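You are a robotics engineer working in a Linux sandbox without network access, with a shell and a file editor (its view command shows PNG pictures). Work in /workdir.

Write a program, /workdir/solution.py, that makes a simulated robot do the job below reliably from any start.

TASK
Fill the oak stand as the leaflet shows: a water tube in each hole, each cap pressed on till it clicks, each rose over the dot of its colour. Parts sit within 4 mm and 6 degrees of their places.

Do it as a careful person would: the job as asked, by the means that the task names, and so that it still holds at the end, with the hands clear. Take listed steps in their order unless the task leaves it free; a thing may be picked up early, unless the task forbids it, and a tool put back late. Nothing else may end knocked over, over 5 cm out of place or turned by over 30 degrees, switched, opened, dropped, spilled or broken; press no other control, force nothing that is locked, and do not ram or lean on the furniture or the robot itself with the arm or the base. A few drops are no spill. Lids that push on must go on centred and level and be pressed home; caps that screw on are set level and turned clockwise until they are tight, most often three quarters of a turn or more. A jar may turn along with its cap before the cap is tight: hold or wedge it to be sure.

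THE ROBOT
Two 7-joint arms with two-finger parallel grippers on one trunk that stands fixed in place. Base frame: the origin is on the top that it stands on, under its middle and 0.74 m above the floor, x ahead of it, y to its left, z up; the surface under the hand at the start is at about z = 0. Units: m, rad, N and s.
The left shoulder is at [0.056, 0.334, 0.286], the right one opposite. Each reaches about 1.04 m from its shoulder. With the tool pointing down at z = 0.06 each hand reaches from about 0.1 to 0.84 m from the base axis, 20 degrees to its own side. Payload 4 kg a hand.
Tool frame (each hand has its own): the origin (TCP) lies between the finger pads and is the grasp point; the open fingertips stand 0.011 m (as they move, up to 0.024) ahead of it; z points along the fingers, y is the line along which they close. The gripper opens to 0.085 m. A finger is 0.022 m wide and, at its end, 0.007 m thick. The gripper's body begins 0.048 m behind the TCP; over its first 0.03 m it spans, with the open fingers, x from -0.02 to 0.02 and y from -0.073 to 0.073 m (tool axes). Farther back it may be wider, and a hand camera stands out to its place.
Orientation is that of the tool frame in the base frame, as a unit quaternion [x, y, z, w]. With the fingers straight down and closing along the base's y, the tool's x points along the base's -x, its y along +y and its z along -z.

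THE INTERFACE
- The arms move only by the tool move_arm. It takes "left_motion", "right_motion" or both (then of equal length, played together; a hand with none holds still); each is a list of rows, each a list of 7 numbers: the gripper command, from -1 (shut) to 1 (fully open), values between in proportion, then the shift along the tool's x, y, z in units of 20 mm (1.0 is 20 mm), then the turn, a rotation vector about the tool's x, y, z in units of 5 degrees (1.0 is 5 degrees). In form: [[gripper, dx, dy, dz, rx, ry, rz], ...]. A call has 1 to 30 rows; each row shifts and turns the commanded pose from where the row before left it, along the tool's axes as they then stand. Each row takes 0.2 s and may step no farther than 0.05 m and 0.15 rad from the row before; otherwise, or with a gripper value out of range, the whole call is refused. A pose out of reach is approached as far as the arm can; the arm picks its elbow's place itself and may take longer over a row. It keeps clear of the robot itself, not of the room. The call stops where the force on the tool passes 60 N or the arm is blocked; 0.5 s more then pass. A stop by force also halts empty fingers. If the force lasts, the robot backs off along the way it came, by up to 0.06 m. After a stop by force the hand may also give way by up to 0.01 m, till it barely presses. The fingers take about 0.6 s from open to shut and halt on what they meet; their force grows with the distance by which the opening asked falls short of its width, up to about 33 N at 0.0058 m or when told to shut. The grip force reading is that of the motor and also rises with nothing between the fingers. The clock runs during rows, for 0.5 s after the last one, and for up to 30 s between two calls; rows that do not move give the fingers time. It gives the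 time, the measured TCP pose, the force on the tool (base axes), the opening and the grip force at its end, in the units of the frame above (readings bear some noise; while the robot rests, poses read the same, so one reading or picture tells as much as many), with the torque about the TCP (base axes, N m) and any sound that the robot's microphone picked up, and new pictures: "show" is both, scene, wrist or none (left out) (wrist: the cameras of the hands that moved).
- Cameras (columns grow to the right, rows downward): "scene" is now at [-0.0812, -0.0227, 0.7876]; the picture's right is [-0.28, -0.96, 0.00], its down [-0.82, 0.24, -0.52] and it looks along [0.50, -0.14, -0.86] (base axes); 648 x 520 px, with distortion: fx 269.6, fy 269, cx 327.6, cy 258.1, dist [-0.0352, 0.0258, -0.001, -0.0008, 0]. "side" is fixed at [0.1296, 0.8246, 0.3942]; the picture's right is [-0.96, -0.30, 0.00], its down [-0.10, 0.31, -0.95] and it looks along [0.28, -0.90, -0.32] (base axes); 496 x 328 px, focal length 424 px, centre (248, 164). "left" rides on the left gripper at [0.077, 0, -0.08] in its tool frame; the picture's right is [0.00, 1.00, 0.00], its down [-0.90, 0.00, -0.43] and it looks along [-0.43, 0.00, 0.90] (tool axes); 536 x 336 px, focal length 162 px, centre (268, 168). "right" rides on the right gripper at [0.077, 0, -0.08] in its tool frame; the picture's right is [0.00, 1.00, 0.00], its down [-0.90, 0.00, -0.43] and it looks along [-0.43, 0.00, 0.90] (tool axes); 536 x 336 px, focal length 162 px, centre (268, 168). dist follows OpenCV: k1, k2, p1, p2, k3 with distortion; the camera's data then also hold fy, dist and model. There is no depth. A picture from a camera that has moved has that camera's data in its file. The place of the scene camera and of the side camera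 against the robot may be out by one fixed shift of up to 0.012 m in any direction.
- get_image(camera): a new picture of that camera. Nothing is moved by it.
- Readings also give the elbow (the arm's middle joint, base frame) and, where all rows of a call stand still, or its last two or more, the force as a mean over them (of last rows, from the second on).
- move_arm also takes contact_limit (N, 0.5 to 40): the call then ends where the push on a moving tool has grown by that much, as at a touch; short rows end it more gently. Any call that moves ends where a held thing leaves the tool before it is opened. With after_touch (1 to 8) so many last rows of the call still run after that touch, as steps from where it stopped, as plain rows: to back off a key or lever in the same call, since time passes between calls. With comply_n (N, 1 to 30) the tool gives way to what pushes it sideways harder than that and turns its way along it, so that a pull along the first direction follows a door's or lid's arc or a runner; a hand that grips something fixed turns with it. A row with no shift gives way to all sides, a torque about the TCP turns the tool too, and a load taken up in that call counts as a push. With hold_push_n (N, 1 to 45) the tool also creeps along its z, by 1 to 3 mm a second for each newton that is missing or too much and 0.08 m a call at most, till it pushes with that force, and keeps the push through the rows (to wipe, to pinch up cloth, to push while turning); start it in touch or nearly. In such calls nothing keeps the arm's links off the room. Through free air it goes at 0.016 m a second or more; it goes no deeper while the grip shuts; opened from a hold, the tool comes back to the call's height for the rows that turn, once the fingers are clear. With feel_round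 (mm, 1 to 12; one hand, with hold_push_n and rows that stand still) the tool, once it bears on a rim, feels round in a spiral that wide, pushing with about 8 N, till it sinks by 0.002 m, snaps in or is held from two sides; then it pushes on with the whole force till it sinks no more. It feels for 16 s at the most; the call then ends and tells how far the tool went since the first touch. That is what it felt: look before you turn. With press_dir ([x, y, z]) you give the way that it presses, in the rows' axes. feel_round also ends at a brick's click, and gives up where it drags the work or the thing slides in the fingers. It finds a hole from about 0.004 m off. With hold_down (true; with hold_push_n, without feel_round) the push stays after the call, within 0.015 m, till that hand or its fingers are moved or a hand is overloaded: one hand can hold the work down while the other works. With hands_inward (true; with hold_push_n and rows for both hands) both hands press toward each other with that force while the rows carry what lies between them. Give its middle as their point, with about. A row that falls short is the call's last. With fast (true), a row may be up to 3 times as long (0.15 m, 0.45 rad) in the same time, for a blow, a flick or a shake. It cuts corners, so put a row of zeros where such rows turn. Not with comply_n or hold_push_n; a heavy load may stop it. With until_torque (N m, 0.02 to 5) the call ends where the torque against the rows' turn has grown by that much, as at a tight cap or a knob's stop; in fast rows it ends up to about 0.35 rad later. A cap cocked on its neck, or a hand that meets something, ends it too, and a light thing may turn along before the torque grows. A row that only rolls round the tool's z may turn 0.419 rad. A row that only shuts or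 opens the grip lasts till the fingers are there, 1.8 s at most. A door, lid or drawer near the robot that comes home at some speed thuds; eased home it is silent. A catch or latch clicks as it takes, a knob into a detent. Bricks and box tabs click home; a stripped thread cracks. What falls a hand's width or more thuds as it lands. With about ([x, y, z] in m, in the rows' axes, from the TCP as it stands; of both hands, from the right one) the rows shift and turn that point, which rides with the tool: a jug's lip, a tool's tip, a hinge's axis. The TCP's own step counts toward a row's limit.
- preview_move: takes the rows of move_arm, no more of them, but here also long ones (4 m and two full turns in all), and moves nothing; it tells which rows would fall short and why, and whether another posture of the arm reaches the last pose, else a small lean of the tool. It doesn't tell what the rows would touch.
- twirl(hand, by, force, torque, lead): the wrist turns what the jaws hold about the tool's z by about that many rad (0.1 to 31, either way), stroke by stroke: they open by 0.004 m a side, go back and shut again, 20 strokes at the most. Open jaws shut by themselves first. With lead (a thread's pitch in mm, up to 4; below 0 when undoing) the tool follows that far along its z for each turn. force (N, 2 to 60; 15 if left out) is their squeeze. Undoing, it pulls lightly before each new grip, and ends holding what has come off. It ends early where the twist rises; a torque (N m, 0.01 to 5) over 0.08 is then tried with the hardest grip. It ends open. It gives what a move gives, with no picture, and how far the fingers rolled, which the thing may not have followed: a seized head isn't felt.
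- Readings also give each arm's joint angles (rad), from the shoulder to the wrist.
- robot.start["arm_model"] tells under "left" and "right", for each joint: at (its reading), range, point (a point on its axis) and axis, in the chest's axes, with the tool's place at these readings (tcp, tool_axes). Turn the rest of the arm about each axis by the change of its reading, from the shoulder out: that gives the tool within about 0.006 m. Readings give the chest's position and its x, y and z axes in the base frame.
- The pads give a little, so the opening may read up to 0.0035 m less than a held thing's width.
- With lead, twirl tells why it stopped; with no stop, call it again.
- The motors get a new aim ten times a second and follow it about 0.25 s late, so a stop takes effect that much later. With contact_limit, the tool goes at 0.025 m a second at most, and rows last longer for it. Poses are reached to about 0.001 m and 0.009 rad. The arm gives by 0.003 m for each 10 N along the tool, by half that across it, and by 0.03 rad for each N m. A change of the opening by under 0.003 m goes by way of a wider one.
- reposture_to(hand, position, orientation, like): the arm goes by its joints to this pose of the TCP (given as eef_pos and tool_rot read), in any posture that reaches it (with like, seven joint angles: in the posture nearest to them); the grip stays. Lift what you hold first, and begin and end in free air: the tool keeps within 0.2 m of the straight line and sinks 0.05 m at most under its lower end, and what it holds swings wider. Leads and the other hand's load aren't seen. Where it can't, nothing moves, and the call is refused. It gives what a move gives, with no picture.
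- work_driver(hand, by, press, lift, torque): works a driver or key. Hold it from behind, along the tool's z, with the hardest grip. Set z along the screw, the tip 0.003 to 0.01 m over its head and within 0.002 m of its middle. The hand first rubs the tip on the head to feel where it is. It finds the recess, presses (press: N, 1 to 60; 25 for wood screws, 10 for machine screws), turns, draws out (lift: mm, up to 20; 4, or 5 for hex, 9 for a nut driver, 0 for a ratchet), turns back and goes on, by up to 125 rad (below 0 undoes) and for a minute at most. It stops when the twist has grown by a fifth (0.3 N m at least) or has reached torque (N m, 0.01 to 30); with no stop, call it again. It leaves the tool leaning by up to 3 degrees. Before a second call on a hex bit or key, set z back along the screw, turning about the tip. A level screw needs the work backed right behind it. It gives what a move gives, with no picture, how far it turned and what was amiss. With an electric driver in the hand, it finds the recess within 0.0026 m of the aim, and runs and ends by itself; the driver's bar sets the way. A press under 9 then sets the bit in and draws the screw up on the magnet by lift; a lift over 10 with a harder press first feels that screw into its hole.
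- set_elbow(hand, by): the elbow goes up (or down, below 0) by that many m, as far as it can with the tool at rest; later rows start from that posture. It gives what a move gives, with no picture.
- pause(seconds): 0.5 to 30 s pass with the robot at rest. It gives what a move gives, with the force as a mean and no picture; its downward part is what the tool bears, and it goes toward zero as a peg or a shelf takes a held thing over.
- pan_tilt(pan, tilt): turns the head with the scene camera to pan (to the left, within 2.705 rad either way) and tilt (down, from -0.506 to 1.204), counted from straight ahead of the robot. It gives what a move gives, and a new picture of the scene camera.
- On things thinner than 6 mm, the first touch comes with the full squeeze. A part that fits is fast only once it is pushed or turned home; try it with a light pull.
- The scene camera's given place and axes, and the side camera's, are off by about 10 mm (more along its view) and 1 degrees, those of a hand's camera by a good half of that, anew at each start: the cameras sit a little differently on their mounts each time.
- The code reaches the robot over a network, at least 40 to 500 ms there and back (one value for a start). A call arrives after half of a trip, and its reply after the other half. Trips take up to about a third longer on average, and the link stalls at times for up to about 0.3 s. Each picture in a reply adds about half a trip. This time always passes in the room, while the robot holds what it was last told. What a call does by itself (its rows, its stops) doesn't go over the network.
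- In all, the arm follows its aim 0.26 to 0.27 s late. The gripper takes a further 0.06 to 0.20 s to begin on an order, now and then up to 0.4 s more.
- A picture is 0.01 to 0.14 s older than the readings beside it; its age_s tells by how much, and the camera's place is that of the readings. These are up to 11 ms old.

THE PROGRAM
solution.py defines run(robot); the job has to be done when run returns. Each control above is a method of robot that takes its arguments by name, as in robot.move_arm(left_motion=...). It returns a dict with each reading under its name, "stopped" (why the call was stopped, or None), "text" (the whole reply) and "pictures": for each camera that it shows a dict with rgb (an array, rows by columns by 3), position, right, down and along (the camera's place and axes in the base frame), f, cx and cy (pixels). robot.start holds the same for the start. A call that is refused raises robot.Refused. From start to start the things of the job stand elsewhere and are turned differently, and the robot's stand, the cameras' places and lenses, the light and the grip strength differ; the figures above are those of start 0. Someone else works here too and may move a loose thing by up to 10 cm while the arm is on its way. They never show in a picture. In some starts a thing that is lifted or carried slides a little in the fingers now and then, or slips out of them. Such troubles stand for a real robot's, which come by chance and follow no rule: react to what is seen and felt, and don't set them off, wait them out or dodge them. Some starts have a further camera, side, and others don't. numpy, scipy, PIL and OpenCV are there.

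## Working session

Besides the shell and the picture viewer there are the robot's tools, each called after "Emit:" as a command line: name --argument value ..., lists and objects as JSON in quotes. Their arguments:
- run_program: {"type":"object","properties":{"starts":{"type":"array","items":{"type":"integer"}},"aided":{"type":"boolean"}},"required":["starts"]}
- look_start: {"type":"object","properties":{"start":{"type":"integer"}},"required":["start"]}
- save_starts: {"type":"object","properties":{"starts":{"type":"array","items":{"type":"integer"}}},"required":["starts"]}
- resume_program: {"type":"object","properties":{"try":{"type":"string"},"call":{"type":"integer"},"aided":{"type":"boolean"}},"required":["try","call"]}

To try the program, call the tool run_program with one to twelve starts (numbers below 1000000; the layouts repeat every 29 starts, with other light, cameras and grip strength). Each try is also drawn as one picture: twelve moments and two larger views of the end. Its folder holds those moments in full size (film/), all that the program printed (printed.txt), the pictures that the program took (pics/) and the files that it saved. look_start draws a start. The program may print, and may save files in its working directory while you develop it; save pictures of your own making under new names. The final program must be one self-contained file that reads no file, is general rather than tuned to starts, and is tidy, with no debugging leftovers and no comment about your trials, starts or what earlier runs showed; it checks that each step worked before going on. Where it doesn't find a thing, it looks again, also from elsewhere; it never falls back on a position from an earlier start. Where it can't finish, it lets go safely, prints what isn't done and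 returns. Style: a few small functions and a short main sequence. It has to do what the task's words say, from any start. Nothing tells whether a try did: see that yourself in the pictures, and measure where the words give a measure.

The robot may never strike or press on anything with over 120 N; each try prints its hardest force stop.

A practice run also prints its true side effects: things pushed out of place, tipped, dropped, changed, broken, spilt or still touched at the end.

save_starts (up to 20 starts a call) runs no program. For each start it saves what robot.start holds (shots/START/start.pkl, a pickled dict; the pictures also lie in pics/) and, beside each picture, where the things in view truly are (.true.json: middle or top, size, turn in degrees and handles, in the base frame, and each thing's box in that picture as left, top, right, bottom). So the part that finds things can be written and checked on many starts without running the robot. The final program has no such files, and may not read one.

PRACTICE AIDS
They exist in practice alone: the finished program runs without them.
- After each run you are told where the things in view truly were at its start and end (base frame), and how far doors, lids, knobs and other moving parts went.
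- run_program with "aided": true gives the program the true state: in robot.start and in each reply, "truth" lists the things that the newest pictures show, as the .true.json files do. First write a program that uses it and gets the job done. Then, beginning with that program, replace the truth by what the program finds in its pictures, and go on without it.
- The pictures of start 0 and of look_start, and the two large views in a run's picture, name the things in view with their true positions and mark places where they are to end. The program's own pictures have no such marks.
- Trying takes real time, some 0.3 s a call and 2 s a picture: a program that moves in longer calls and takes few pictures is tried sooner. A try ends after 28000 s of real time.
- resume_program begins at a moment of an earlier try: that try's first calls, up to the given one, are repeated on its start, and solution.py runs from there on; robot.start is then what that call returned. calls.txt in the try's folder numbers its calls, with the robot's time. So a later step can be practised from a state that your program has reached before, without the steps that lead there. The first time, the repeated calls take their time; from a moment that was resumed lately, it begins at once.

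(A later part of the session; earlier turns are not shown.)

```bash
cd /workdir && wc -l main.py && sed -n 1,420p main.py
```

```text
1179 main.py
"""Fill the rose stand: a water tube in each hole, a cap on each tube, each rose over the dot of its colour."""
from collections import namedtuple
from itertools import product

import cv2
import numpy as np
from scipy import ndimage
from scipy.optimize import least_squares
from scipy.spatial.transform import Rotation

X, Y, Z = np.eye(3)
inv, norm = np.linalg.inv, np.linalg.norm

STAND, PITCH, HOLE_DEPTH = np.array([0.06, 0.36, 0.052]), 0.072, 0.04
FINGER_ROW = 195  # the open fingers fill a hand camera's picture from this row down
HOVER = 0.045  # a carried part is measured this far above where it enters
LEEWAY = 0.008  # the fingers open this much wider to let go than to grip
ROSE_SQUEEZE = 10  # N; twice as much crushes a rose

# A part's frame has its origin at the lower end and z along its axis.
#   profile, bulk: (radius, z) of the outline that is measured, and of all of it
#   marks: (x, y, z, least and most half width of the green there; below zero: distance from any green)
#   lies: (height of the first mark, lean in degrees, z up to which it is covered) of the ways it can lie
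#   grip, depth: z at which it is held, and from there back to the tool's origin
#   opening, tilts: of the fingers before the grip, and of the hand against the axis
#   entry, seat: height over the hole's floor of the opening that takes it, and of its lower end when in place
#   push, beyond: the force that ends the way in, and how far past its seat that aims
#   apart: angle between the two cameras that measure it in the hand
Kind = namedtuple('Kind', 'name profile bulk marks lies grip depth opening tilts entry seat push beyond apart')
TUBE = Kind(name='tube', profile=[(0.007, 0), (0.0085, 0.002), (0.0085, 0.08)], bulk=[(0.0085, 0), (0.0085, 0.08)],
            marks=np.array([(0, 0, z, 0.006, 0.0105) for z in (0.055, 0.007, 0.012, 0.022, 0.032, 0.04, 0.048, 0.063,
                                                               0.07, 0.074)]),
            lies=[(0.06, 0, 0.027), (0.0085, 90, -1)], grip=0.07, depth=0.012, opening=0.04,
            tilts=(0, 15, -15, 30, -30, -45, -60, 60, 90), entry=HOLE_DEPTH, seat=0,
            push=7, beyond=0, apart=100)
CAP = Kind(name='cap', profile=[(0.012, 0), (0.012, 0.012), (0.011, 0.013)], bulk=[(0.012, 0), (0.012, 0.013)],
           marks=np.array([(0, 0, 0.0065, 0.007, 0.014)] * 3
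                          + [(0.028 * np.cos(a), 0.028 * np.sin(a), 0.0065, -1, -0.002) for a in np.arange(8) * np.pi / 4]),
           lies=[(0.008, 0, -1), (0.037, 0, -1), (0.06, 0, -1)], grip=0.0065, depth=0.016, opening=0.04,
           tilts=(0, 7, -7, 15, -15, 30, -30, 45, -45, 60), entry=0.08, seat=0.071,
           push=3, beyond=0.006, apart=155)
ROSE = Kind(name='rose', profile=[(0.0015, 0), (0.0027, 0.002), (0.0027, 0.1)],
            bulk=[(0.004, 0), (0.018, 0.11), (0.018, 0.19)],
            marks=np.array([(0, 0, z, 0.0003, 0.0045) for z in (0.05, 0.004, 0.012, 0.025, 0.037, 0.062, 0.075, 0.087)]
                           + [(0, 0, z, 0.001, 1) for z in (0.12, 0.14)]
                           + [(0, 0, z, -1, -0.003) for z in (-0.007, -0.012, 0.175)]
                           + [(0, y, z, -1, -0.003) for y in (-0.011, 0.011) for z in (0.02, 0.035)]),
            lies=[(0.029, 93.5, -1), (0.01, 84, -1), (0.02, 72, -1), (0.05, 104, -1), (0.07, 114, -1)],
            grip=0.168, depth=0.011, opening=0.052,
            tilts=(-90, -105, -75), entry=0.084, seat=0.002,
            push=3, beyond=-0.003, apart=90)
ASKEW_CAP = CAP._replace(tilts=(-30, -45, 45, 60, -60))
STEPS = (TUBE, CAP, ROSE)


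class Setback(Exception):
    """A step did not work out."""


# ---------------------------------------------------------------- geometry

def unit(v):
    return v / norm(v, axis=-1, keepdims=True)


def pose(position=(0, 0, 0), turn=(0, 0, 0)):
    T = np.eye(4)
    T[:3, :3], T[:3, 3] = Rotation.from_rotvec(turn).as_matrix(), position
    return T


def turn_of(T):
    return Rotation.from_matrix(T[:3, :3]).as_rotvec()


def put(T, points):
    return np.asarray(points) @ T[:3, :3].T + T[:3, 3]


def heading(degrees):
    return np.array([np.cos(np.radians(degrees)), np.sin(np.radians(degrees)), 0])


def bearing(v):
    return np.degrees(np.arctan2(v[1], v[0]))


def wrap(degrees):
    return (degrees + 180) % 360 - 180


def angle(a, b):
    return np.degrees(np.arccos(np.clip(unit(a) @ unit(b), -1, 1)))


def axis_pose(foot, axis):
    """A frame with z along the axis and y level."""
    return pose(foot, Z * np.radians(bearing(axis))) @ pose(turn=Y * np.radians(angle(axis, Z)))


def hand_pose(position, yaw=0., tilt=0.):
    """Fingers down, camera towards the robot at yaw 0; a positive tilt points the fingers to the camera's side."""
    return pose(position, Z * np.radians(yaw)) @ pose(turn=Y * np.radians(180 + tilt))


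def swing_and_roll(A, B):
    """The turn that brings A's z onto B's, and the roll about z that is then left."""
    swing = Rotation.align_vectors([B[:3, 2]], [A[:3, 2]])[0].as_rotvec()
    return swing, turn_of(inv(pose(turn=swing) @ A) @ B)[2]


def aligned(part, target):
    """The part moved onto the target's origin and axis, with no roll."""
    return target @ pose(turn=-Z * swing_and_roll(part, target)[1])


def between(A, B, step=0.045, long_way=False, bow=0.):
    """Poses along the line from A to B, bowed forward by so much, rolling the short or the long way round."""
    swing, roll = swing_and_roll(A, B)
    roll -= long_way * np.copysign(2 * np.pi, roll)
    shift = B[:3, 3] - A[:3, 3]
    count = int(max((norm(shift) + np.pi * bow) / step, np.hypot(norm(swing), roll) / 0.14)) + 1
    return [pose(A[:3, 3] + shift * s + X * bow * np.sin(np.pi * s), swing * s) @ pose(-A[:3, 3]) @ A
            @ pose(turn=Z * roll * s) for s in np.arange(1, count + 1) / count]


def middle(kind, part):
    return put(part, Z * kind.bulk[-1][1] / 2)


def end_for_end(kind, part):
    return part @ pose(Z * kind.bulk[-1][1], Y * np.pi)


def corners(size):
    return np.array(list(product((-0.5, 0.5), repeat=3))) * size


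def lathe(profile):
    return np.array([radius * heading(a) + height * Z for radius, height in profile for a in range(0, 360, 10)])


def box_round(kind, part, margin=0.):
    radius, length = np.max(kind.bulk, axis=0) + margin
    return part @ pose(Z * length / 2), (2 * radius, 2 * radius, length)


def box_distance(boxes, points):
    """Distance from each point to the nearest of the boxes (pose, size); below zero inside."""
    out = np.full(np.shape(points)[:-1], np.inf)
    for T, size in boxes:
        beyond = abs(put(inv(T), points)) - np.divide(size, 2)
        out = np.minimum(out, norm(np.maximum(beyond, 0), axis=-1) + np.minimum(beyond.max(-1), 0))
    return out


def hidden(boxes, eye, points):
    """For each point, whether one of the boxes stands between it and the eye."""
    out = np.zeros(np.shape(points)[:-1], bool)
    for T, size in boxes:
        start = put(inv(T), eye)
        rays = put(inv(T), points) - start + 1e-12
        ends = np.array([(np.multiply(size, side) - start) / rays for side in (-0.5, 0.5)])
        near, far = ends.min(0).max(-1), ends.max(0).min(-1)
        out |= (near < np.minimum(far, 1)) & (far > 0)
    return out


def ground(z, step):
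    x, y = np.meshgrid(np.arange(-0.05, 0.8, step), np.arange(-0.7, 0.65, step), indexing='ij')
    return np.dstack([x, y, np.full_like(x, z)])


# ---------------------------------------------------------------- pictures

class Camera:
    """A camera's place on its carrier, the error found in that and its colour cast."""

    def __init__(self, picture, carrier=np.eye(4)):
        axes = np.column_stack([picture['right'], picture['down'], picture['along']])
        self.given = self.mount = inv(carrier) @ pose(picture['position'], Rotation.from_matrix(axes).as_rotvec())
        flat = picture['rgb'].reshape(-1, 3).astype(float)
        grey = flat[(flat.min(1) > 50) & (flat.max(1) < 220) & (np.ptp(flat, axis=1) < 0.22 * flat.max(1))]
        self.tint = np.median(grey / grey.mean(1, keepdims=True), axis=0)


class View:
    """One picture, with the colour channels that set the things off."""

    def __init__(self, picture, camera, carrier=np.eye(4), screens=()):
        self.camera, self.carrier, self.screens = camera, carrier, screens
        self.f, self.centre = picture['f'], np.array([picture['cx'], picture['cy']]) - 0.5
        self.rgb = r, g, b = (picture['rgb'] / camera.tint).astype(np.float32).transpose(2, 0, 1)
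        self.light, self.green, self.wood = (r + g + b) / 3, g - (r + b) / 2, r - b
        mask = (g > r) & (cv2.GaussianBlur(g - b - 0.1 * self.light, (3, 3), 0) > 3)
        gaps, _ = ndimage.label(~mask)
        mask |= np.bincount(gaps.ravel())[gaps] < 120
        self.inset = ndimage.distance_transform_edt(mask) - ndimage.distance_transform_edt(~mask) + 0.5 - mask
        self.unclaimed = np.ones_like(self.light)

    @property
    def pose(self):
        return self.carrier @ self.camera.mount

    def depth(self, points):
        return put(inv(self.pose), points)[..., 2]

    def project(self, points):
        p = put(inv(self.pose), points)
        return p[..., :2] / np.maximum(p[..., 2:], 1e-3) * self.f + self.centre

    def at(self, channel, points):
        return sample(channel, self.project(points))

    def sees(self, points):
        inside = (abs(self.project(points) - self.centre) < self.centre - 3).all(-1)
        return inside & ~hidden(self.screens, self.pose[:3, 3], points)

    def claim(self, points):
        """Marks the pixels of a convex body as accounted for."""
        cv2.fillConvexPoly(self.unclaimed, cv2.convexHull(np.rint(self.project(points)).astype(np.int32)), 0)

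    def colour(self, points):
        return np.median([self.at(channel, points) for channel in self.rgb], axis=1)


def sample(channel, pixels):
    return ndimage.map_coordinates(channel, np.moveaxis(pixels[..., ::-1], -1, 0), order=1, cval=np.nan)


def hue(colour):
    """A colour's direction away from grey; short for a pale one."""
    chroma = colour / colour.sum() - 1 / 3
    return chroma / max(norm(chroma), 0.12)


def outline(view, points):
    """Weights that mix a convex body's points into points along its outline, and the outward normals there."""
    pixels = view.project(points)
    order = cv2.convexHull(pixels.astype(np.float32), returnPoints=False)[:, 0]
    order = np.append(order, order[0])
    sides = np.diff(pixels[order], axis=0)
    run = np.append(0, np.cumsum(norm(sides, axis=1)))
    spots = np.linspace(0, run[-1], int(np.clip(run[-1] / 1.5, 24, 500)), endpoint=False) + 1e-3
    k = np.searchsorted(run, spots) - 1
    share = (spots - run[k]) / (run[k + 1] - run[k])
    mix, rows = np.zeros((len(k), len(points))), np.arange(len(k))
    mix[rows, order[k]], mix[rows, order[k + 1]] = 1 - share, share
    return mix, unit(sides[k][:, ::-1] * [1, -1])


def edges(channel, pixels, normals, reach):
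    """Where the channel falls most steeply along each normal, and by how much."""
    t = np.arange(-reach - 1.5, reach + 1.51, 0.25)
    along = normals[:, ::-1] * [1, -1]
    profile = np.mean([sample(channel, (pixels + s * along)[:, None] + t[:, None] * normals[:, None])
                       for s in (-1, 0, 1)], axis=0)
    fall, t = np.nan_to_num(profile[:, :-8] - profile[:, 8:]), t[4:-4]
    k = (fall * (1 - 0.3 * (t / reach) ** 2))[:, 2:-2].argmax(1) + 2
    peak = fall[np.arange(len(k)), k]
    weight = np.clip(fall - peak[:, None] / 2, 0, None) * (abs(t - t[k][:, None]) <= 2) + 1e-9
    shift = weight @ t / weight.sum(1)
    return pixels + shift[:, None] * normals, peak * (abs(shift) < reach) * np.isfinite(profile).all(1)


def fit(shape, start, views, slack, shown=(-1, 1), first_try=np.zeros(6), channel='green', reaches=(4, 3, 2, 2),
        contrast=4, cameras=()):
    """The pose near start at which a convex shape's outline follows the edges in the views.

    slack is how far it may shift and turn in its own axes, shown the span of its z that is not covered. The errors
    of the cameras listed are found along with it. Also gives for each view the share of the outline that was met.
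    """
    slack = np.concatenate([slack, [0.3], *[[0.007] * 3 + [0.012] * 3 for _ in cameras]])
    free, change = slack > 0, np.zeros(len(slack))

    def placed(x):
        change[free] = x * slack[free]
        for camera, error in zip(cameras, change[7:].reshape(-1, 6)):
            camera.mount = camera.given @ pose(error[:3], error[3:])
        return start @ pose(change[:3], change[3:6])

    def misses(x):
        T, swell = placed(x), change[6]
        return [((view.project(put(T, points)) - found) * normals).sum(1) + swell
                for view, points, normals, found, _ in seen]

    x = np.append(first_try, change[6:])[free] / slack[free]
    for reach in reaches:
        T, seen = placed(x), []
        for view in views:
            mix, normals = outline(view, put(T, shape))
            points = mix @ shape
            found, fall = edges(getattr(view, channel), view.project(put(T, points)), normals, reach)
            wanted = (points[:, 2] > shown[0]) & (points[:, 2] < shown[1]) & view.sees(put(T, points))
            good = wanted & (fall > contrast) & (view.depth(put(T, shape)).min() > 0.01)
            seen.append((view, points[good], normals[good], found[good], max(wanted.sum(), 12)))
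        x = least_squares(lambda x: np.concatenate(misses(x) + [x / 2]), x, loss='cauchy', f_scale=reach / 5,
                          max_nfev=12).x
    return placed(x), np.array([np.sum(abs(miss) < 1) / item[-1] for miss, item in zip(misses(x), seen)])


def likeness(marks, turns, feet, views, tolerance=0.004):
    """For each view and pose, how well the green in the picture is as wide as the marks ask, from 0 to 1."""
    points = np.einsum('nij,mj->nmi', turns, marks[:, :3]) + feet[:, None]
    scores = []
    for view in views:
        inset = view.at(view.inset, points) * view.depth(points) / view.f
        miss = np.maximum(marks[:, 3] - inset, inset - marks[:, 4]) / tolerance
        scores.append(1 - np.nan_to_num(np.clip(miss, 0, 1), nan=1).mean(1))
    return np.array(scores)


def search(marks, start, views, spread):
    """The shift and turn of start in its own axes, of about spread at most, that suits the marks best."""
    random, mean, width = np.random.default_rng(0), np.zeros(6), np.array(spread)
    seen = [(view, marks[view.sees(put(start, marks[:, :3]))]) for view in views]
    for tolerance in (0.02, 0.012, 0.008, 0.006, 0.004, 0.004):
        x = mean + width * random.standard_normal((2000, 6))
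        turns, feet = start[:3, :3] @ Rotation.from_rotvec(x[:, 3:]).as_matrix(), put(start, x[:, :3])
        score = sum(likeness(some, turns, feet, [view], tolerance)[0] * len(some) for view, some in seen if len(some))
        best = x[np.argsort(0.06 * norm(x / np.maximum(spread, 1e-6), axis=1) ** 2 - score)[:60]]
        mean, width = best.mean(0), 1.3 * best.std(0)
    return mean


def measure(kind, guess, views, slack, pivot, shown=(-1, 1)):
    """A part's pose, allowed slack about the point of its axis at pivot, and how well each view bears it out."""
    start, shape = guess @ pose(Z * pivot), lathe(kind.profile) - Z * pivot
    marks = kind.marks[kind.marks[:, 2] > shown[0]] - [0, 0, pivot, 0, 0]
    rough = search(marks, start, views, slack)
    tries = [(rough, (4, 3, 2, 2)), (rough * (kind is ROSE), (7, 4, 3, 2, 2))]
    found, shares = max((fit(shape, start, views, slack, np.subtract(shown, pivot), first, reaches=reaches)
                         for first, reaches in tries), key=lambda result: result[1].sum())
    return found @ pose(-Z * pivot), shares


# ---------------------------------------------------------------- finding things

def spot_stand(view, near=None):
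    """The top of the stand, from its row of five dark holes in wood, and how well that fits."""
    step, yaws = 0.002, np.arange(-30, 31)
    grid = ground(STAND[2], step)
    light = np.log(view.at(view.light, grid) + 10)
    radius = np.hypot(*np.mgrid[-12:13, -12:13]) * step
    disc, ring = radius < 0.007, (radius > 0.014) & (radius < 0.022)

    def mean(image, kernel):
        return cv2.filter2D(np.nan_to_num(image.astype(float)), -1, kernel / kernel.sum())

    holes = np.clip(mean(light, ring) - mean(light, disc), 0, 0.8) * (mean(woodiness(view, grid) > 0.1, ring) > 0.9)
    holes = cv2.dilate(holes, np.ones((3, 3))) + 0.3 * holes
    totals = np.array([sum(np.roll(holes, np.rint(k * PITCH / step * heading(yaw + 90)[:2]).astype(int), (0, 1))
                           for k in range(-2, 3)) for yaw in yaws])
    if near is not None:
        totals *= norm(grid - near[:3, 3], axis=-1) < PITCH / 2
    k, i, j = np.unravel_index(totals.argmax(), totals.shape)
    return pose(grid[i, j], Z * np.radians(yaws[k])), totals.max()


def woodiness(view, grid):
    return np.clip(view.at(view.wood / (view.light + 10), grid), 0, 0.3)


def brightness(view, grid):
    light = np.log(view.at(view.light, grid) + 5)
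    return np.clip(light - np.nanmedian(light[grid[..., 0] < 0.45]), -0.6, 0.6)


def darkness(view, grid):
    dark = np.clip(-brightness(view, grid), 0, 1) * (woodiness(view, grid) < 0.1)
    return np.where(view.at(view.inset, grid) > -1, np.nan, dark * (grid[..., 0] > 0.08))


def spot_box(views, feature, z, size, yaws, open_back=False):
    """The place of the rectangle at height z that stands out most from its border in a feature."""
    step = 0.004
    grid = ground(z, step)
    maps = np.array([np.where(view.project(grid)[..., 1] < FINGER_ROW, feature(view, grid), np.nan) for view in views])
    picture = np.nansum(maps, axis=0) / np.maximum(np.isfinite(maps).sum(0), 1)
    offsets = np.dstack(np.mgrid[-65:66, -65:66]) * step
    scores = []
    for yaw in yaws:
        x, y = offsets @ heading(yaw)[:2], offsets @ heading(yaw + 90)[:2]
        over_x, over_y = abs(x) - size[0] / 2, abs(y) - size[1] / 2
        inside = (over_x < 0) & (over_y < 0)
        borders = [(over_y < 0) & (over_x > 0) & (over_x < 0.02) & ~(open_back & (x > 0)),
                   (over_x < 0) & (over_y > 0) & (over_y < 0.04)]
        scores.append(cv2.filter2D(picture, -1, inside / inside.sum() - sum(b / b.sum() for b in borders) / 2))
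    k, i, j = np.unravel_index(np.argmax(scores), np.shape(scores))
    return pose(grid[i, j] * [1, 1, 0], Z * np.radians(yaws[k]))


def spot_furniture(views):
    """Boxes round the tube block, the stem rest and the leaflet, which leans back from its lower edge."""
    block = spot_box(views, darkness, 0.03, (0.12, 0.16), range(-90, 90, 5))
    rest = spot_box(views, woodiness, 0.006, (0.175, 0.376), range(-90, 90, 3))
    edge = spot_box(views, brightness, 0, (0.02, 0.42), range(-30, 31, 2), True) @ pose(-X * 0.012)
    return [(block, (0.11, 0.156, 0.06)), (rest, (0.18, 0.38, 0.018)),
            (edge @ pose(turn=Y * np.radians(22)) @ pose([0.05, 0, 0.14]), (0.1, 0.43, 0.3))]


def spot_parts(kind, views, count, vain=()):
    """Rough poses of up to so many parts of a kind, the likeliest first; their pixels are claimed."""
    poses, scores = [], []
    for height, lean, covered in kind.lies:
        marks = kind.marks[kind.marks[:, 2] > covered] - [*kind.marks[0, :3], 0, 0]
        cells = ground(height, 0.0025).reshape(-1, 3)
        cells = cells[likeness(marks[:1], np.eye(3)[None], cells, views).max(0) > 0.7]
        for yaw in range(0, 360, 4 if lean else 360):
            turn = pose(turn=Z * np.radians(yaw)) @ pose(turn=Y * np.radians(lean))
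            score = likeness(marks, turn[None, :3, :3], cells, views)
            good = score.max(0) > 0.85
            poses += [(cell, turn) for cell in cells[good]]
            scores.append(np.clip(score[:, good] - 0.6, 0, 1) ** 2 * (1 - height))
    cells, scores, parts = np.reshape([cell for cell, _ in poses], (-1, 3)), np.hstack(scores), []
    for spot in vain:
        scores[:, norm((cells - spot)[:, :2], axis=1) < 0.02] *= 0.4
    while poses and len(parts) < count:
        scores *= [view.at(view.unclaimed, cells) > 0.5 for view in views]
        totals = np.sort(scores, axis=0)[-4:].sum(0) * (scores.max(0) > 0.055 * 0.4 ** len(vain))
```

```bash
cd /workdir && sed -n 420,820p main.py
```

```text
        totals = np.sort(scores, axis=0)[-4:].sum(0) * (scores.max(0) > 0.055 * 0.4 ** len(vain))
        if totals.max() == 0:
            break
        cell, turn = poses[totals.argmax()]
        parts.append(pose(cell) @ turn @ pose(-kind.marks[0, :3]))
        claim(kind, parts[-1], views)
        scores[:, norm((cells - cell)[:, :2], axis=1) < 0.016] = 0
    return parts


def claim(kind, part, views):
    for view in views:
        view.claim(put(part, lathe([(radius * 1.5, z) for radius, z in kind.bulk])))


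def blossom_hue(rose, views):
    """The colour of a rose's head in the view where it is nearest and clear of the fingers."""
    head = put(rose, Z * 0.17 + corners(0.012))
    views = [view for view in views if np.isfinite(view.colour(head)).all()]
    best = min(views, default=None, key=lambda view: norm(view.pose[:3, 3] - head.mean(0))
               + (view.colour(head).max() < 80) + (view.project(head)[:, 1].max() > FINGER_ROW) / 4)
    return np.full(3, np.inf) if best is None else hue(best.colour(head))


def dot_hue(hole, views):
    """The colour of the dot on the stand's side under a hole, in the view where it stands out most."""
    dot = hole @ pose([-STAND[0] / 2, 0, 0.018])
    disc, strip = put(dot, corners([0, 0.008, 0.006])), put(dot, corners([0, 0.048, 0.006]))

    def clearness(view):
        height = norm(np.diff(view.project(put(dot, [-0.012 * Z, 0.012 * Z])), axis=0))
        facing = put(inv(dot), view.pose[:3, 3])[0] < 0
        return np.nan_to_num((view.colour(disc).max() - view.colour(strip).max()) * min(height, 6) * facing)

    return hue(max(views, key=clearness).colour(disc))


# ---------------------------------------------------------------- arms

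class Arm:
    """One arm: its readings, its room to move and its moves."""

    def __init__(self, cell, side):
        self.cell, self.side, self.sign = cell, side, 1 if side == 'left' else -1
        self.opening, self.load, self.taken_at = 0.085, [], None  # load: the (kind, pose in the hand) of what it holds
        self.camera = Camera(cell.reply['pictures'][side], self.pose)
        self.shoulder = np.add(cell.reply['chest position'], cell.reply['arm_model'][side]['point'][1])
        self.home = hand_pose([0.35, self.sign * 0.47, 0.35], 180)

    def read(self, name):
        return self.cell.reply[f'{self.side}_{name}']

    @property
    def pose(self):
        return pose(self.read('eef_pos'), Rotation.from_quat(self.read('tool_rot')).as_rotvec())

    @property
    def other(self):
        return self.cell.right if self.side == 'left' else self.cell.left

    def rows(self, path):
        steps = [inv(A) @ B for A, B in zip([self.pose] + path, path)]
        return [[self.opening / 0.0425 - 1, *(S[:3, 3] / 0.02).tolist(), *(np.degrees(turn_of(S)) / 5).tolist()]
                for S in steps]

    def follow(self, path, **options):
        """Plays the path; False if it ended early."""
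        rows = self.rows(path)
        for i in range(0, len(rows), 30):
            self.cell.reply = reply = self.cell.robot.move_arm(**{self.side + '_motion': rows[i:i + 30]}, **options)
            self.cell.clicked |= 'snap' in reply['text']
            if reply['stopped'] or 'out of reach' in reply['text']:
                return False
        return True

    def go(self, goal, step=0.02, **options):
        return self.follow(between(self.pose, goal, step), **options)

    def shift(self, by, step=0.02, **options):
        return self.go(pose(by) @ self.pose, step, **options)

    def settle(self, point, target):
        """Corrects the tool's place until its point is on the target."""
        for _ in range(3):
            if norm(target - put(self.pose, point)) > 0.0007:
                self.shift(target - put(self.pose, point))

    def set_opening(self, width):
        self.opening = float(width)
        self.follow([self.pose] * 2)

    def look(self, screens=()):
        self.follow([self.pose], show='wrist')
        screens = [*screens, *self.boxes(), *self.other.boxes()]
        return View(self.cell.reply['pictures'][self.side], self.camera, self.pose, screens)

    def boxes(self):
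        """The fingers, their links and the palm."""
        half, tip = self.read('opening') / 2, fingertip(self.read('opening'))
        parts = [([0, side * (half + 0.005), tip - 0.025], (0.023, 0.01, 0.052)) for side in (-1, 1)]
        parts += [([0, side * (half + 0.02), -0.04], (0.04, 0.03, 0.05)) for side in (-1, 1)]
        return [(self.pose @ pose(middle), size) for middle, size in parts + [(-0.12 * Z, (0.07, 0.1, 0.14))]]

    def clearance(self, poses, opening=None, alone=False):
        """For each pose, the gap between the hand with its load and everything known."""
        spheres = hand_spheres(self.opening if opening is None else opening)
        other = self.other
        boxes = self.cell.boxes() + [(pose(other.shoulder + 0.15 * Z), (0.125, 0.125, 0.5))]
        if not alone:
            spheres = np.vstack([spheres] + [load_spheres(*load) for load in self.load])
            boxes += [(other.pose @ pose([0.015, 0, -0.17]), (0.17, 0.14, 0.38))]
            boxes += [box_round(kind, other.pose @ hold) for kind, hold in other.load]
        return (box_distance(boxes, np.array([put(T, spheres[:, :3]) for T in poses])) - spheres[:, 3]).min(1)

    def comfort(self, poses):
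        """For each pose, how far the wrist is inside the shell that it can reach, and from its sharpest bend."""
        line = np.array([put(T, -0.31 * Z) for T in poses]) - self.shoulder
        span, along = norm(line, axis=1), unit(line)
        elbow = 0.421 * np.cos(np.arccos(np.clip((span ** 2 + 0.0786) / (0.842 * span), -1, 1)) - [[0], [np.pi / 2]])
        forearm = unit(line - (elbow[0] * along.T + elbow[1] * unit(Z - along * along[:, 2:]).T).T)
        bend = np.degrees(np.arccos(np.clip((forearm * np.array(poses)[:, :3, 2]).sum(1), -1, 1)))
        return np.min([span - 0.25, 0.72 - span, (125 - bend) * 0.002], axis=0)

    def last_joint(self, goal):
        """About where the last joint would stand at the goal after rolling the short way, in degrees."""
        turned = [bearing(put(T, -0.31 * Z) - self.shoulder) for T in (self.pose, goal)]
        roll = np.degrees(swing_and_roll(self.pose, goal)[1]) + wrap(turned[1] - turned[0])
        return np.degrees(self.read('joint angles')[6]) + self.sign * roll

    def can_follow(self, path):
        every = (len(path) - 1) // 30 + 1
        try:
            reply = self.cell.robot.preview_move(**{self.side + '_motion': self.rows(path[::-every][::-1])})
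        except self.cell.robot.Refused:
            return False
        return 'every row is in reach' in reply['text']

    def route(self, goal, then=()):
        """The lowest free path up, across and down to the goal from which the poses in then can be reached."""
        start, previews, joint = self.pose, 0, abs(self.last_joint(goal))
        margin = min(0.012, *self.clearance([start, goal]) - 0.002)
        onward = [T for A, B in zip([goal, *then], then) for T in between(A, B)]
        lowest = max(min(start[2, 3], goal[2, 3]), 0.13)
        heights = [lowest] + [h for h in (0.17, 0.22, 0.3, 0.38) if h > lowest + 0.02]
        rounds = [joint > 180] + [joint <= 180] * int(abs(joint - 180) < 35)
        for height, long_way in product(heights, rounds):
            ways_up = [[pose(way * max(height - T[2, 3], 0) / way[2]) @ T for way in (Z, -T[:3, 2]) if way[2] > 0.45]
                       for T in (start, goal)]
            paths = (between(start, A) + between(A, B, long_way=long_way, bow=bow) + between(B, goal)
                     for bow, A, B in product((0, 0.06, 0.14), *ways_up))
            path = next((p for p in paths if self.comfort(p).min() > -0.03 and self.clearance(p).min() > margin), None)
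            if path and self.can_follow(path + onward):
                return path
            previews += bool(path)
            if previews == 3:
                break

    def visit(self, goals, gap=0.012, then=()):
        """Goes to the first of the goals that is clear and can be reached."""
        for k in np.flatnonzero((self.comfort(goals) > 0) & (self.clearance(goals) > gap))[:16] if len(goals) else ():
            path = self.route(goals[k], then)
            if path:
                return self.follow(path)
        return False

    def park(self):
        """Takes the hand out of the way, high at its own side, and untwists the arm."""
        easy = np.array([-0.65, 0.2, -0.3, 1.65, 0.05, 1.3, 0.3])
        if not self.go_home():
            self.other.go_home()
            if not self.go_home():
                self.shift(Z * max(self.home[2, 3] - self.pose[2, 3], 0), 0.04)
        if abs(self.read('joint angles') - easy).max() > 0.7 and self.pose[2, 3] > 0.3:
            try:
                self.cell.reply = self.cell.robot.reposture_to(
                    hand=self.side, position=self.home[:3, 3].tolist(), like=easy.tolist(),
                    orientation=Rotation.from_matrix(self.home[:3, :3]).as_quat().tolist())
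            except self.cell.robot.Refused:
                pass

    def go_home(self):
        return norm(self.pose[:3, 3] - self.home[:3, 3]) < 0.01 or self.visit([self.home])


def fingertip(opening):
    return 0.024 - 0.013 * (opening / 0.085) ** 2


def hand_spheres(opening):
    """The hand, its camera and the wrist as spheres (x, y, z, radius) in the tool frame."""
    w, tip = opening / 2, fingertip(opening)
    finger = [(x, w + 0.004, tip - z, 0.005) for x in (-0.007, 0.007) for z in (0.005, 0.018)]
    finger += [(0, w + 0.007, tip - 0.034, 0.012), (0, w + 0.017, tip - 0.051, 0.014), (0, w / 2 + 0.034, -0.054, 0.015),
               (0, w / 5 + 0.047, -0.074, 0.015), (0, w / 2 + 0.008, -0.055, 0.02)]
    trunk = [(0, 0, -z, 0.045) for z in (0.11, 0.15, 0.19, 0.23, 0.27, 0.32)]
    trunk += [(0.077, 0, -0.085, 0.022), (0.055, 0, -0.11, 0.025), (-0.055, 0, -0.17, 0.035)]
    return np.vstack([finger, np.multiply(finger, [1, -1, 1, 1]), trunk])


# ---------------------------------------------------------------- the workplace

class Cell:
    """The robot and what is known about the things in front of it."""

    def __init__(self, robot):
        self.robot, self.reply = robot, robot.start
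        self.arms = self.left, self.right = Arm(self, 'left'), Arm(self, 'right')
        picture = robot.start['pictures']['scene']
        self.stand, _ = spot_stand(View(picture, Camera(picture)))
        self.dots, self.furniture = [], []
        self.strength = 33.  # of the hardest grip
        self.loose = []  # (kind, pose, hue) of the parts that lie about
        self.filled = [0] * 5  # how many of the steps are done at each hole
        self.clicked = False  # whether a click was heard since the last part was taken up
        self.attempt, self.tried, self.vain = 0, [], []  # the setbacks in a row, their grips and their empty spots

    def seat(self, kind, hole):
        """Where a part belongs; the holes count from the left."""
        return self.stand @ pose([0, (2 - hole) * PITCH, kind.seat - HOLE_DEPTH])

    def placed(self):
        return [(kind, self.seat(kind, hole)) for hole, count in enumerate(self.filled) for kind in STEPS[:count]]

    def far_corner(self):
        """The corner of the table that a potted plant takes up."""
        return self.stand @ pose([0.4, -0.58, 0.05]), (0.14, 0.17, 0.22)

    def screens(self):
        """What may hide a loose part: the stand, the parts in it and the tube block."""
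        parts = [box_round(kind, part, 0.008 * (kind is ROSE)) for kind, part in self.placed()]
        return [(self.stand @ pose(-Z * STAND[2] / 2), STAND)] + parts + self.furniture[:1]

    def boxes(self):
        table, wall = (pose(-Z / 2), (4, 4, 1)), (pose(self.stand[:3, 3] + X * 0.99), (1, 4, 4))
        robot = [(pose(Z * 0.04), (0.095, 0.095, 0.08)), (pose([-0.04, 0, 0.095]), (0.21, 0.056, 0.045)),
                 (pose(Z * 0.11, -Y * 0.26) @ pose(Z * 0.35), (0.05, 0.05, 0.7))]
        robot += [(pose(arm.shoulder * [1, 1, 0.5]), (0.085, 0.085, 0.4)) for arm in self.arms]
        loose = [box_round(kind, part) for kind, part, _ in self.loose]
        return [table, wall, self.far_corner()] + robot + self.screens() + self.furniture[1:] + loose


def overviews(cell):
    """Pictures of the whole table from both hands."""
    views, closer = [], (0, 0.04, -0.04)[cell.attempt % 3]
    for arm in cell.arms:
        arm.other.park()
        for ahead, aside, height, yaw, tilt in ((0.14, 0.42, 0.25, 70, 20), (0.24, 0.22, 0.3, 25, 0), (0.03, 0.1, 0.24, 0, 25)):
            if arm.visit([hand_pose([cell.stand[0, 3] + ahead + more, arm.sign * (aside + closer), height],
                                    arm.sign * yaw, tilt) for more in (0, 0.04, 0.08)]):
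                views.append(arm.look())
    return views


def stand_views(cell):
    """Pictures of the stand from all round, from both hands; the first ones show its dots."""
    views = []
    for arm in cell.arms[::-1]:
        arm.other.park()
        for yaw, height, ahead, asides in ((0, 0.125, -0.03, (0.13, 0.1, 0.07)), (90, 0.13, 0, (0.04, -0.04, -0.1)),
                                           (180, 0.2, -0.02, (0.04, -0.04)), (180, 0.125, 0.02, (0.04, -0.04)),
                                           (270, 0.13, 0, (0.04, -0.04, -0.1))):
            if arm.visit([hand_pose([cell.stand[0, 3] + ahead, arm.sign * aside + (yaw > 0) * cell.stand[1, 3], height],
                                    arm.sign * yaw, tilt) for tilt in (0, -15, 15) for aside in asides]):
                views.append(arm.look())
        if watch(arm, cell.stand[:3, 3] + arm.sign * PITCH * Y, [arm.sign * 45], 40):
            views.append(arm.look())
    return views


def take_stock(cell, views):
    """Notes the furniture and the loose parts that the views show."""
    cell.furniture, cell.loose = spot_furniture(views), []
    for view in views:
        view.unclaimed[:] = 1
        view.claim(put(cell.furniture[-1][0], corners([0, 0.42, 0.28]) - 0.05 * X + 0.012 * Z))
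        view.claim(put(cell.far_corner()[0], corners([0.07, 0.12, 0.17])))
    for kind, part in cell.placed():
        claim(kind, part, views)
    for kind in (TUBE, ROSE, CAP):
        missing = sum(count <= STEPS.index(kind) for count in cell.filled)
        cell.loose += [(kind, part, blossom_hue(part, views) if kind is ROSE else None)
                       for part in spot_parts(kind, views, missing, [spot for of, spot in cell.vain if of is kind])]


def get_bearings(cell):
    """Finds the stand, the errors of the hands' cameras, the dots' colours and the loose things."""
    wide = overviews(cell)
    cell.stand, _ = max((spot_stand(view, cell.stand) for view in wide), key=lambda found: found[1])
    take_stock(cell, wide)
    views = wide + stand_views(cell)
    cell.stand, shares = fit(corners(STAND) - Z * STAND[2] / 2, cell.stand, views, (0.02, 0.02, 0, 0, 0, 0.1), (-1e-4, 1),
                             channel='wood', reaches=(12, 8, 5, 3, 2, 2), contrast=12,
                             cameras=[arm.camera for arm in cell.arms])
    if np.median(shares) < 0.5:
        raise Setback('the stand was not found')
    cell.dots = np.array([dot_hue(cell.seat(TUBE, hole), views) for hole in range(5)])
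    take_stock(cell, wide)


# ---------------------------------------------------------------- picking up

def grip_pose(kind, part, roll, tilt):
    """The hand round the part, with the fingertips just above what it lies on."""
    hand = part @ hand_pose(Z * kind.grip, roll, tilt) @ pose(-Z * kind.depth)
    tips = put(hand, corners([0.022, kind.opening, 0]) + 0.023 * Z)[:, 2].min()
    return pose(Z * max(put(part, lathe(kind.bulk))[:, 2].min() + 0.003 - tips, 0)) @ hand


def places(arm, kind, hole, hold):
    """(cost, pose over the hole, pose when seated) for each way round that the hand can set the part in."""
    yaws = np.radians(range(0, 360, 5 if kind is ROSE else 15))
    seats = [arm.cell.seat(kind, hole) @ pose(turn=Z * yaw) @ inv(hold) for yaw in yaws]
    rise = kind.entry - kind.seat + HOVER
    overs = [pose(Z * rise) @ T for T in seats]
    gap = np.minimum(*(arm.clearance(poses, kind.opening + LEEWAY, True) for poses in (seats, overs)))
    ease = np.minimum(arm.comfort(seats), arm.comfort(overs))
    wanted = heading(-45 if kind is ROSE else 180)
    options = [(angle((T @ arm.camera.mount)[:2, 3] - (T @ hold)[:2, 3], wanted[:2]) / 90
                + max(0.02 - gap[k], 0) * 100 + max(0.05 - ease[k], 0) * 30, overs[k], T)
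               for k, T in enumerate(seats) if gap[k] > 0 and ease[k] > 0]
    return sorted(options, key=lambda option: option[0])


def grips(cell, kind, part, hole):
    """(arm, roll, tilt) for each way to take the part; those from which it is best set in come first."""
    options = []
    for arm, tilt in product(cell.arms, kind.tilts):
        onward = places(arm, kind, hole, inv(hand_pose(Z * kind.grip, 0, tilt) @ pose(-Z * kind.depth)))
        rolls = range(0, 360, 15 if part[2, 2] > 0.7 else 5)
        hands = [grip_pose(kind, part, roll, tilt) for roll in rolls]
        gap, ease = arm.clearance(hands, kind.opening, True), arm.comfort(hands)
        for k, hand in enumerate(hands):
            if gap[k] > 0 and ease[k] > 0 and abs(hand[2, 1]) < 0.2 and hand[2, 2] < -0.45:
                twist = angle(hand[:2, 0], (hand[:3, 3] - arm.shoulder)[:2])
                cost = (angle(hand[:3, 2], -Z) / 20 + max(twist - 135, 0) / 30 + angle(hand[:3, 0], -X) / 300
                        + max(0.015 - box_gap(arm, kind, hand), 0) * 200 + max(0.05 - ease[k], 0) * 30)
                cost += sum(0.5 * (arm is old_arm) + 0.5 * (tilt == old_tilt) + (abs(wrap(rolls[k] - old_roll)) < 20)
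                            for old_arm, old_roll, old_tilt in cell.tried[1:])
                options.append((cost + (onward[0][0] if onward else 20), arm, rolls[k], tilt))
    return [option[1:] for option in sorted(options, key=lambda option: option[0])]


def box_gap(arm, kind, hand):
    """The gap between the hand and the things beside it, leaving out what the part lies on."""
    spheres = hand_spheres(kind.opening)
    lowest = (put(hand, spheres[:, :3])[:, 2] - spheres[:, 3]).min()
    boxes = [(T, size) for T, size in arm.cell.boxes() if put(T, corners(size))[:, 2].max() > lowest + 0.004]
    return (box_distance(boxes, put(hand, spheres[:, :3])) - spheres[:, 3]).min()


def look_again(cell, kind, part, views):
    """The pose of a loose part from one or two close views; a Setback if it is not there."""
    upright, on_rest = part[2, 2] > 0.7, kind is ROSE and abs(angle(part[:3, 2], Z) - kind.lies[0][1]) < 1
    depth = len(views) > 1 and not (on_rest and cell.attempt < 2)
    slack = (0.005, 0.005, 0.0015 * depth, 0, 0, 0) if upright else (0.004 * depth, 0.005, 0.008, 0.06, 0.04 * depth, 0)
    found, shares = measure(kind, part, views, slack, kind.marks[0, 2], (kind.lies[0][2] if upright else -1, 0.095))
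    if kind is CAP and len(views) == 1:
        centre = pose(middle(CAP, found) + 0.0055 * Z)
        on_side = [fit(lathe(CAP.profile) - Z * 0.0065, centre @ axis_pose(0, heading(yaw)), views,
                       (0.0005, 0.004, 0.004, 0.3, 0, 0)) for yaw in range(0, 180, 30)]
        found, shares = max([(found, shares)] + [(T @ pose(-Z * 0.0065), met - 0.1) for T, met in on_side],
                            key=lambda result: result[1].sum())
    placed = [box_round(*item, 0.002) for item in cell.placed()]
    if shares[-1] < 0.55 or abs(found[2, 3] - part[2, 3]) > (0.01 if kind.name == 'cap' and upright == (found[2, 2] > 0.7) else 0.03) \
            or box_distance(placed, middle(kind, found)) < 0:
        cell.vain.append((kind, put(part, kind.marks[0, :3])))
        raise Setback(f'the {kind.name} is not where it was seen')
    return found


def hollowness(view, face, inner, solid):
    """How much darker the ring of this radius on an end face is than the solid points (in the face's frame)."""
    return np.median(view.at(view.rgb[1], put(face, solid))) / np.median(view.at(view.rgb[1], put(face, lathe([(inner, 0)]))))


def is_upright(cap, views):
    """A cap's top has a narrow hole, its underside a wide and dark one."""
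    top, ring = cap @ pose(Z * 0.013), lathe([(0.0103, 0)])
    view = max(views[::-1], key=lambda view: view.sees(put(top, ring)).all())
    return cap[2, 2] > 0.7 and hollowness(view, top, 0.0068, ring) < 1.5


def open_end_up(cell, tube):
    """Looks at an end of a lying tube; gives its pose with z towards the open end."""
    for arm in sorted(cell.arms, key=lambda arm: -arm.sign * tube[1, 3]):
        arm.other.park()
        if watch(arm, middle(TUBE, tube), (bearing(tube[:3, 2]), bearing(-tube[:3, 2])), 40, 35):
            view = arm.look(cell.screens())
            tube = look_again(cell, TUBE, tube, [view])
            if put(inv(tube), view.pose[:3, 3])[2] < 0.04:
                tube = end_for_end(TUBE, tube)
            is_open = hollowness(view, tube @ pose(Z * 0.08), 0.004, np.outer(np.arange(-0.06, -0.02, 0.005), Z)) > 1.6
            return tube if is_open else end_for_end(TUBE, tube)
    raise Setback('the lying tube cannot be looked at')


def lookouts(arm, kind, part, hand):
    """Poses near the grip from which the hand's camera sees the part: a cap from straight above, others from aside."""
    centre = middle(kind, part)
    if kind.name == 'cap':
        poses = [hand_pose(centre + Z * height, bearing(-hand[:3, 0]) + turn) @ pose(-X * 0.07)
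```

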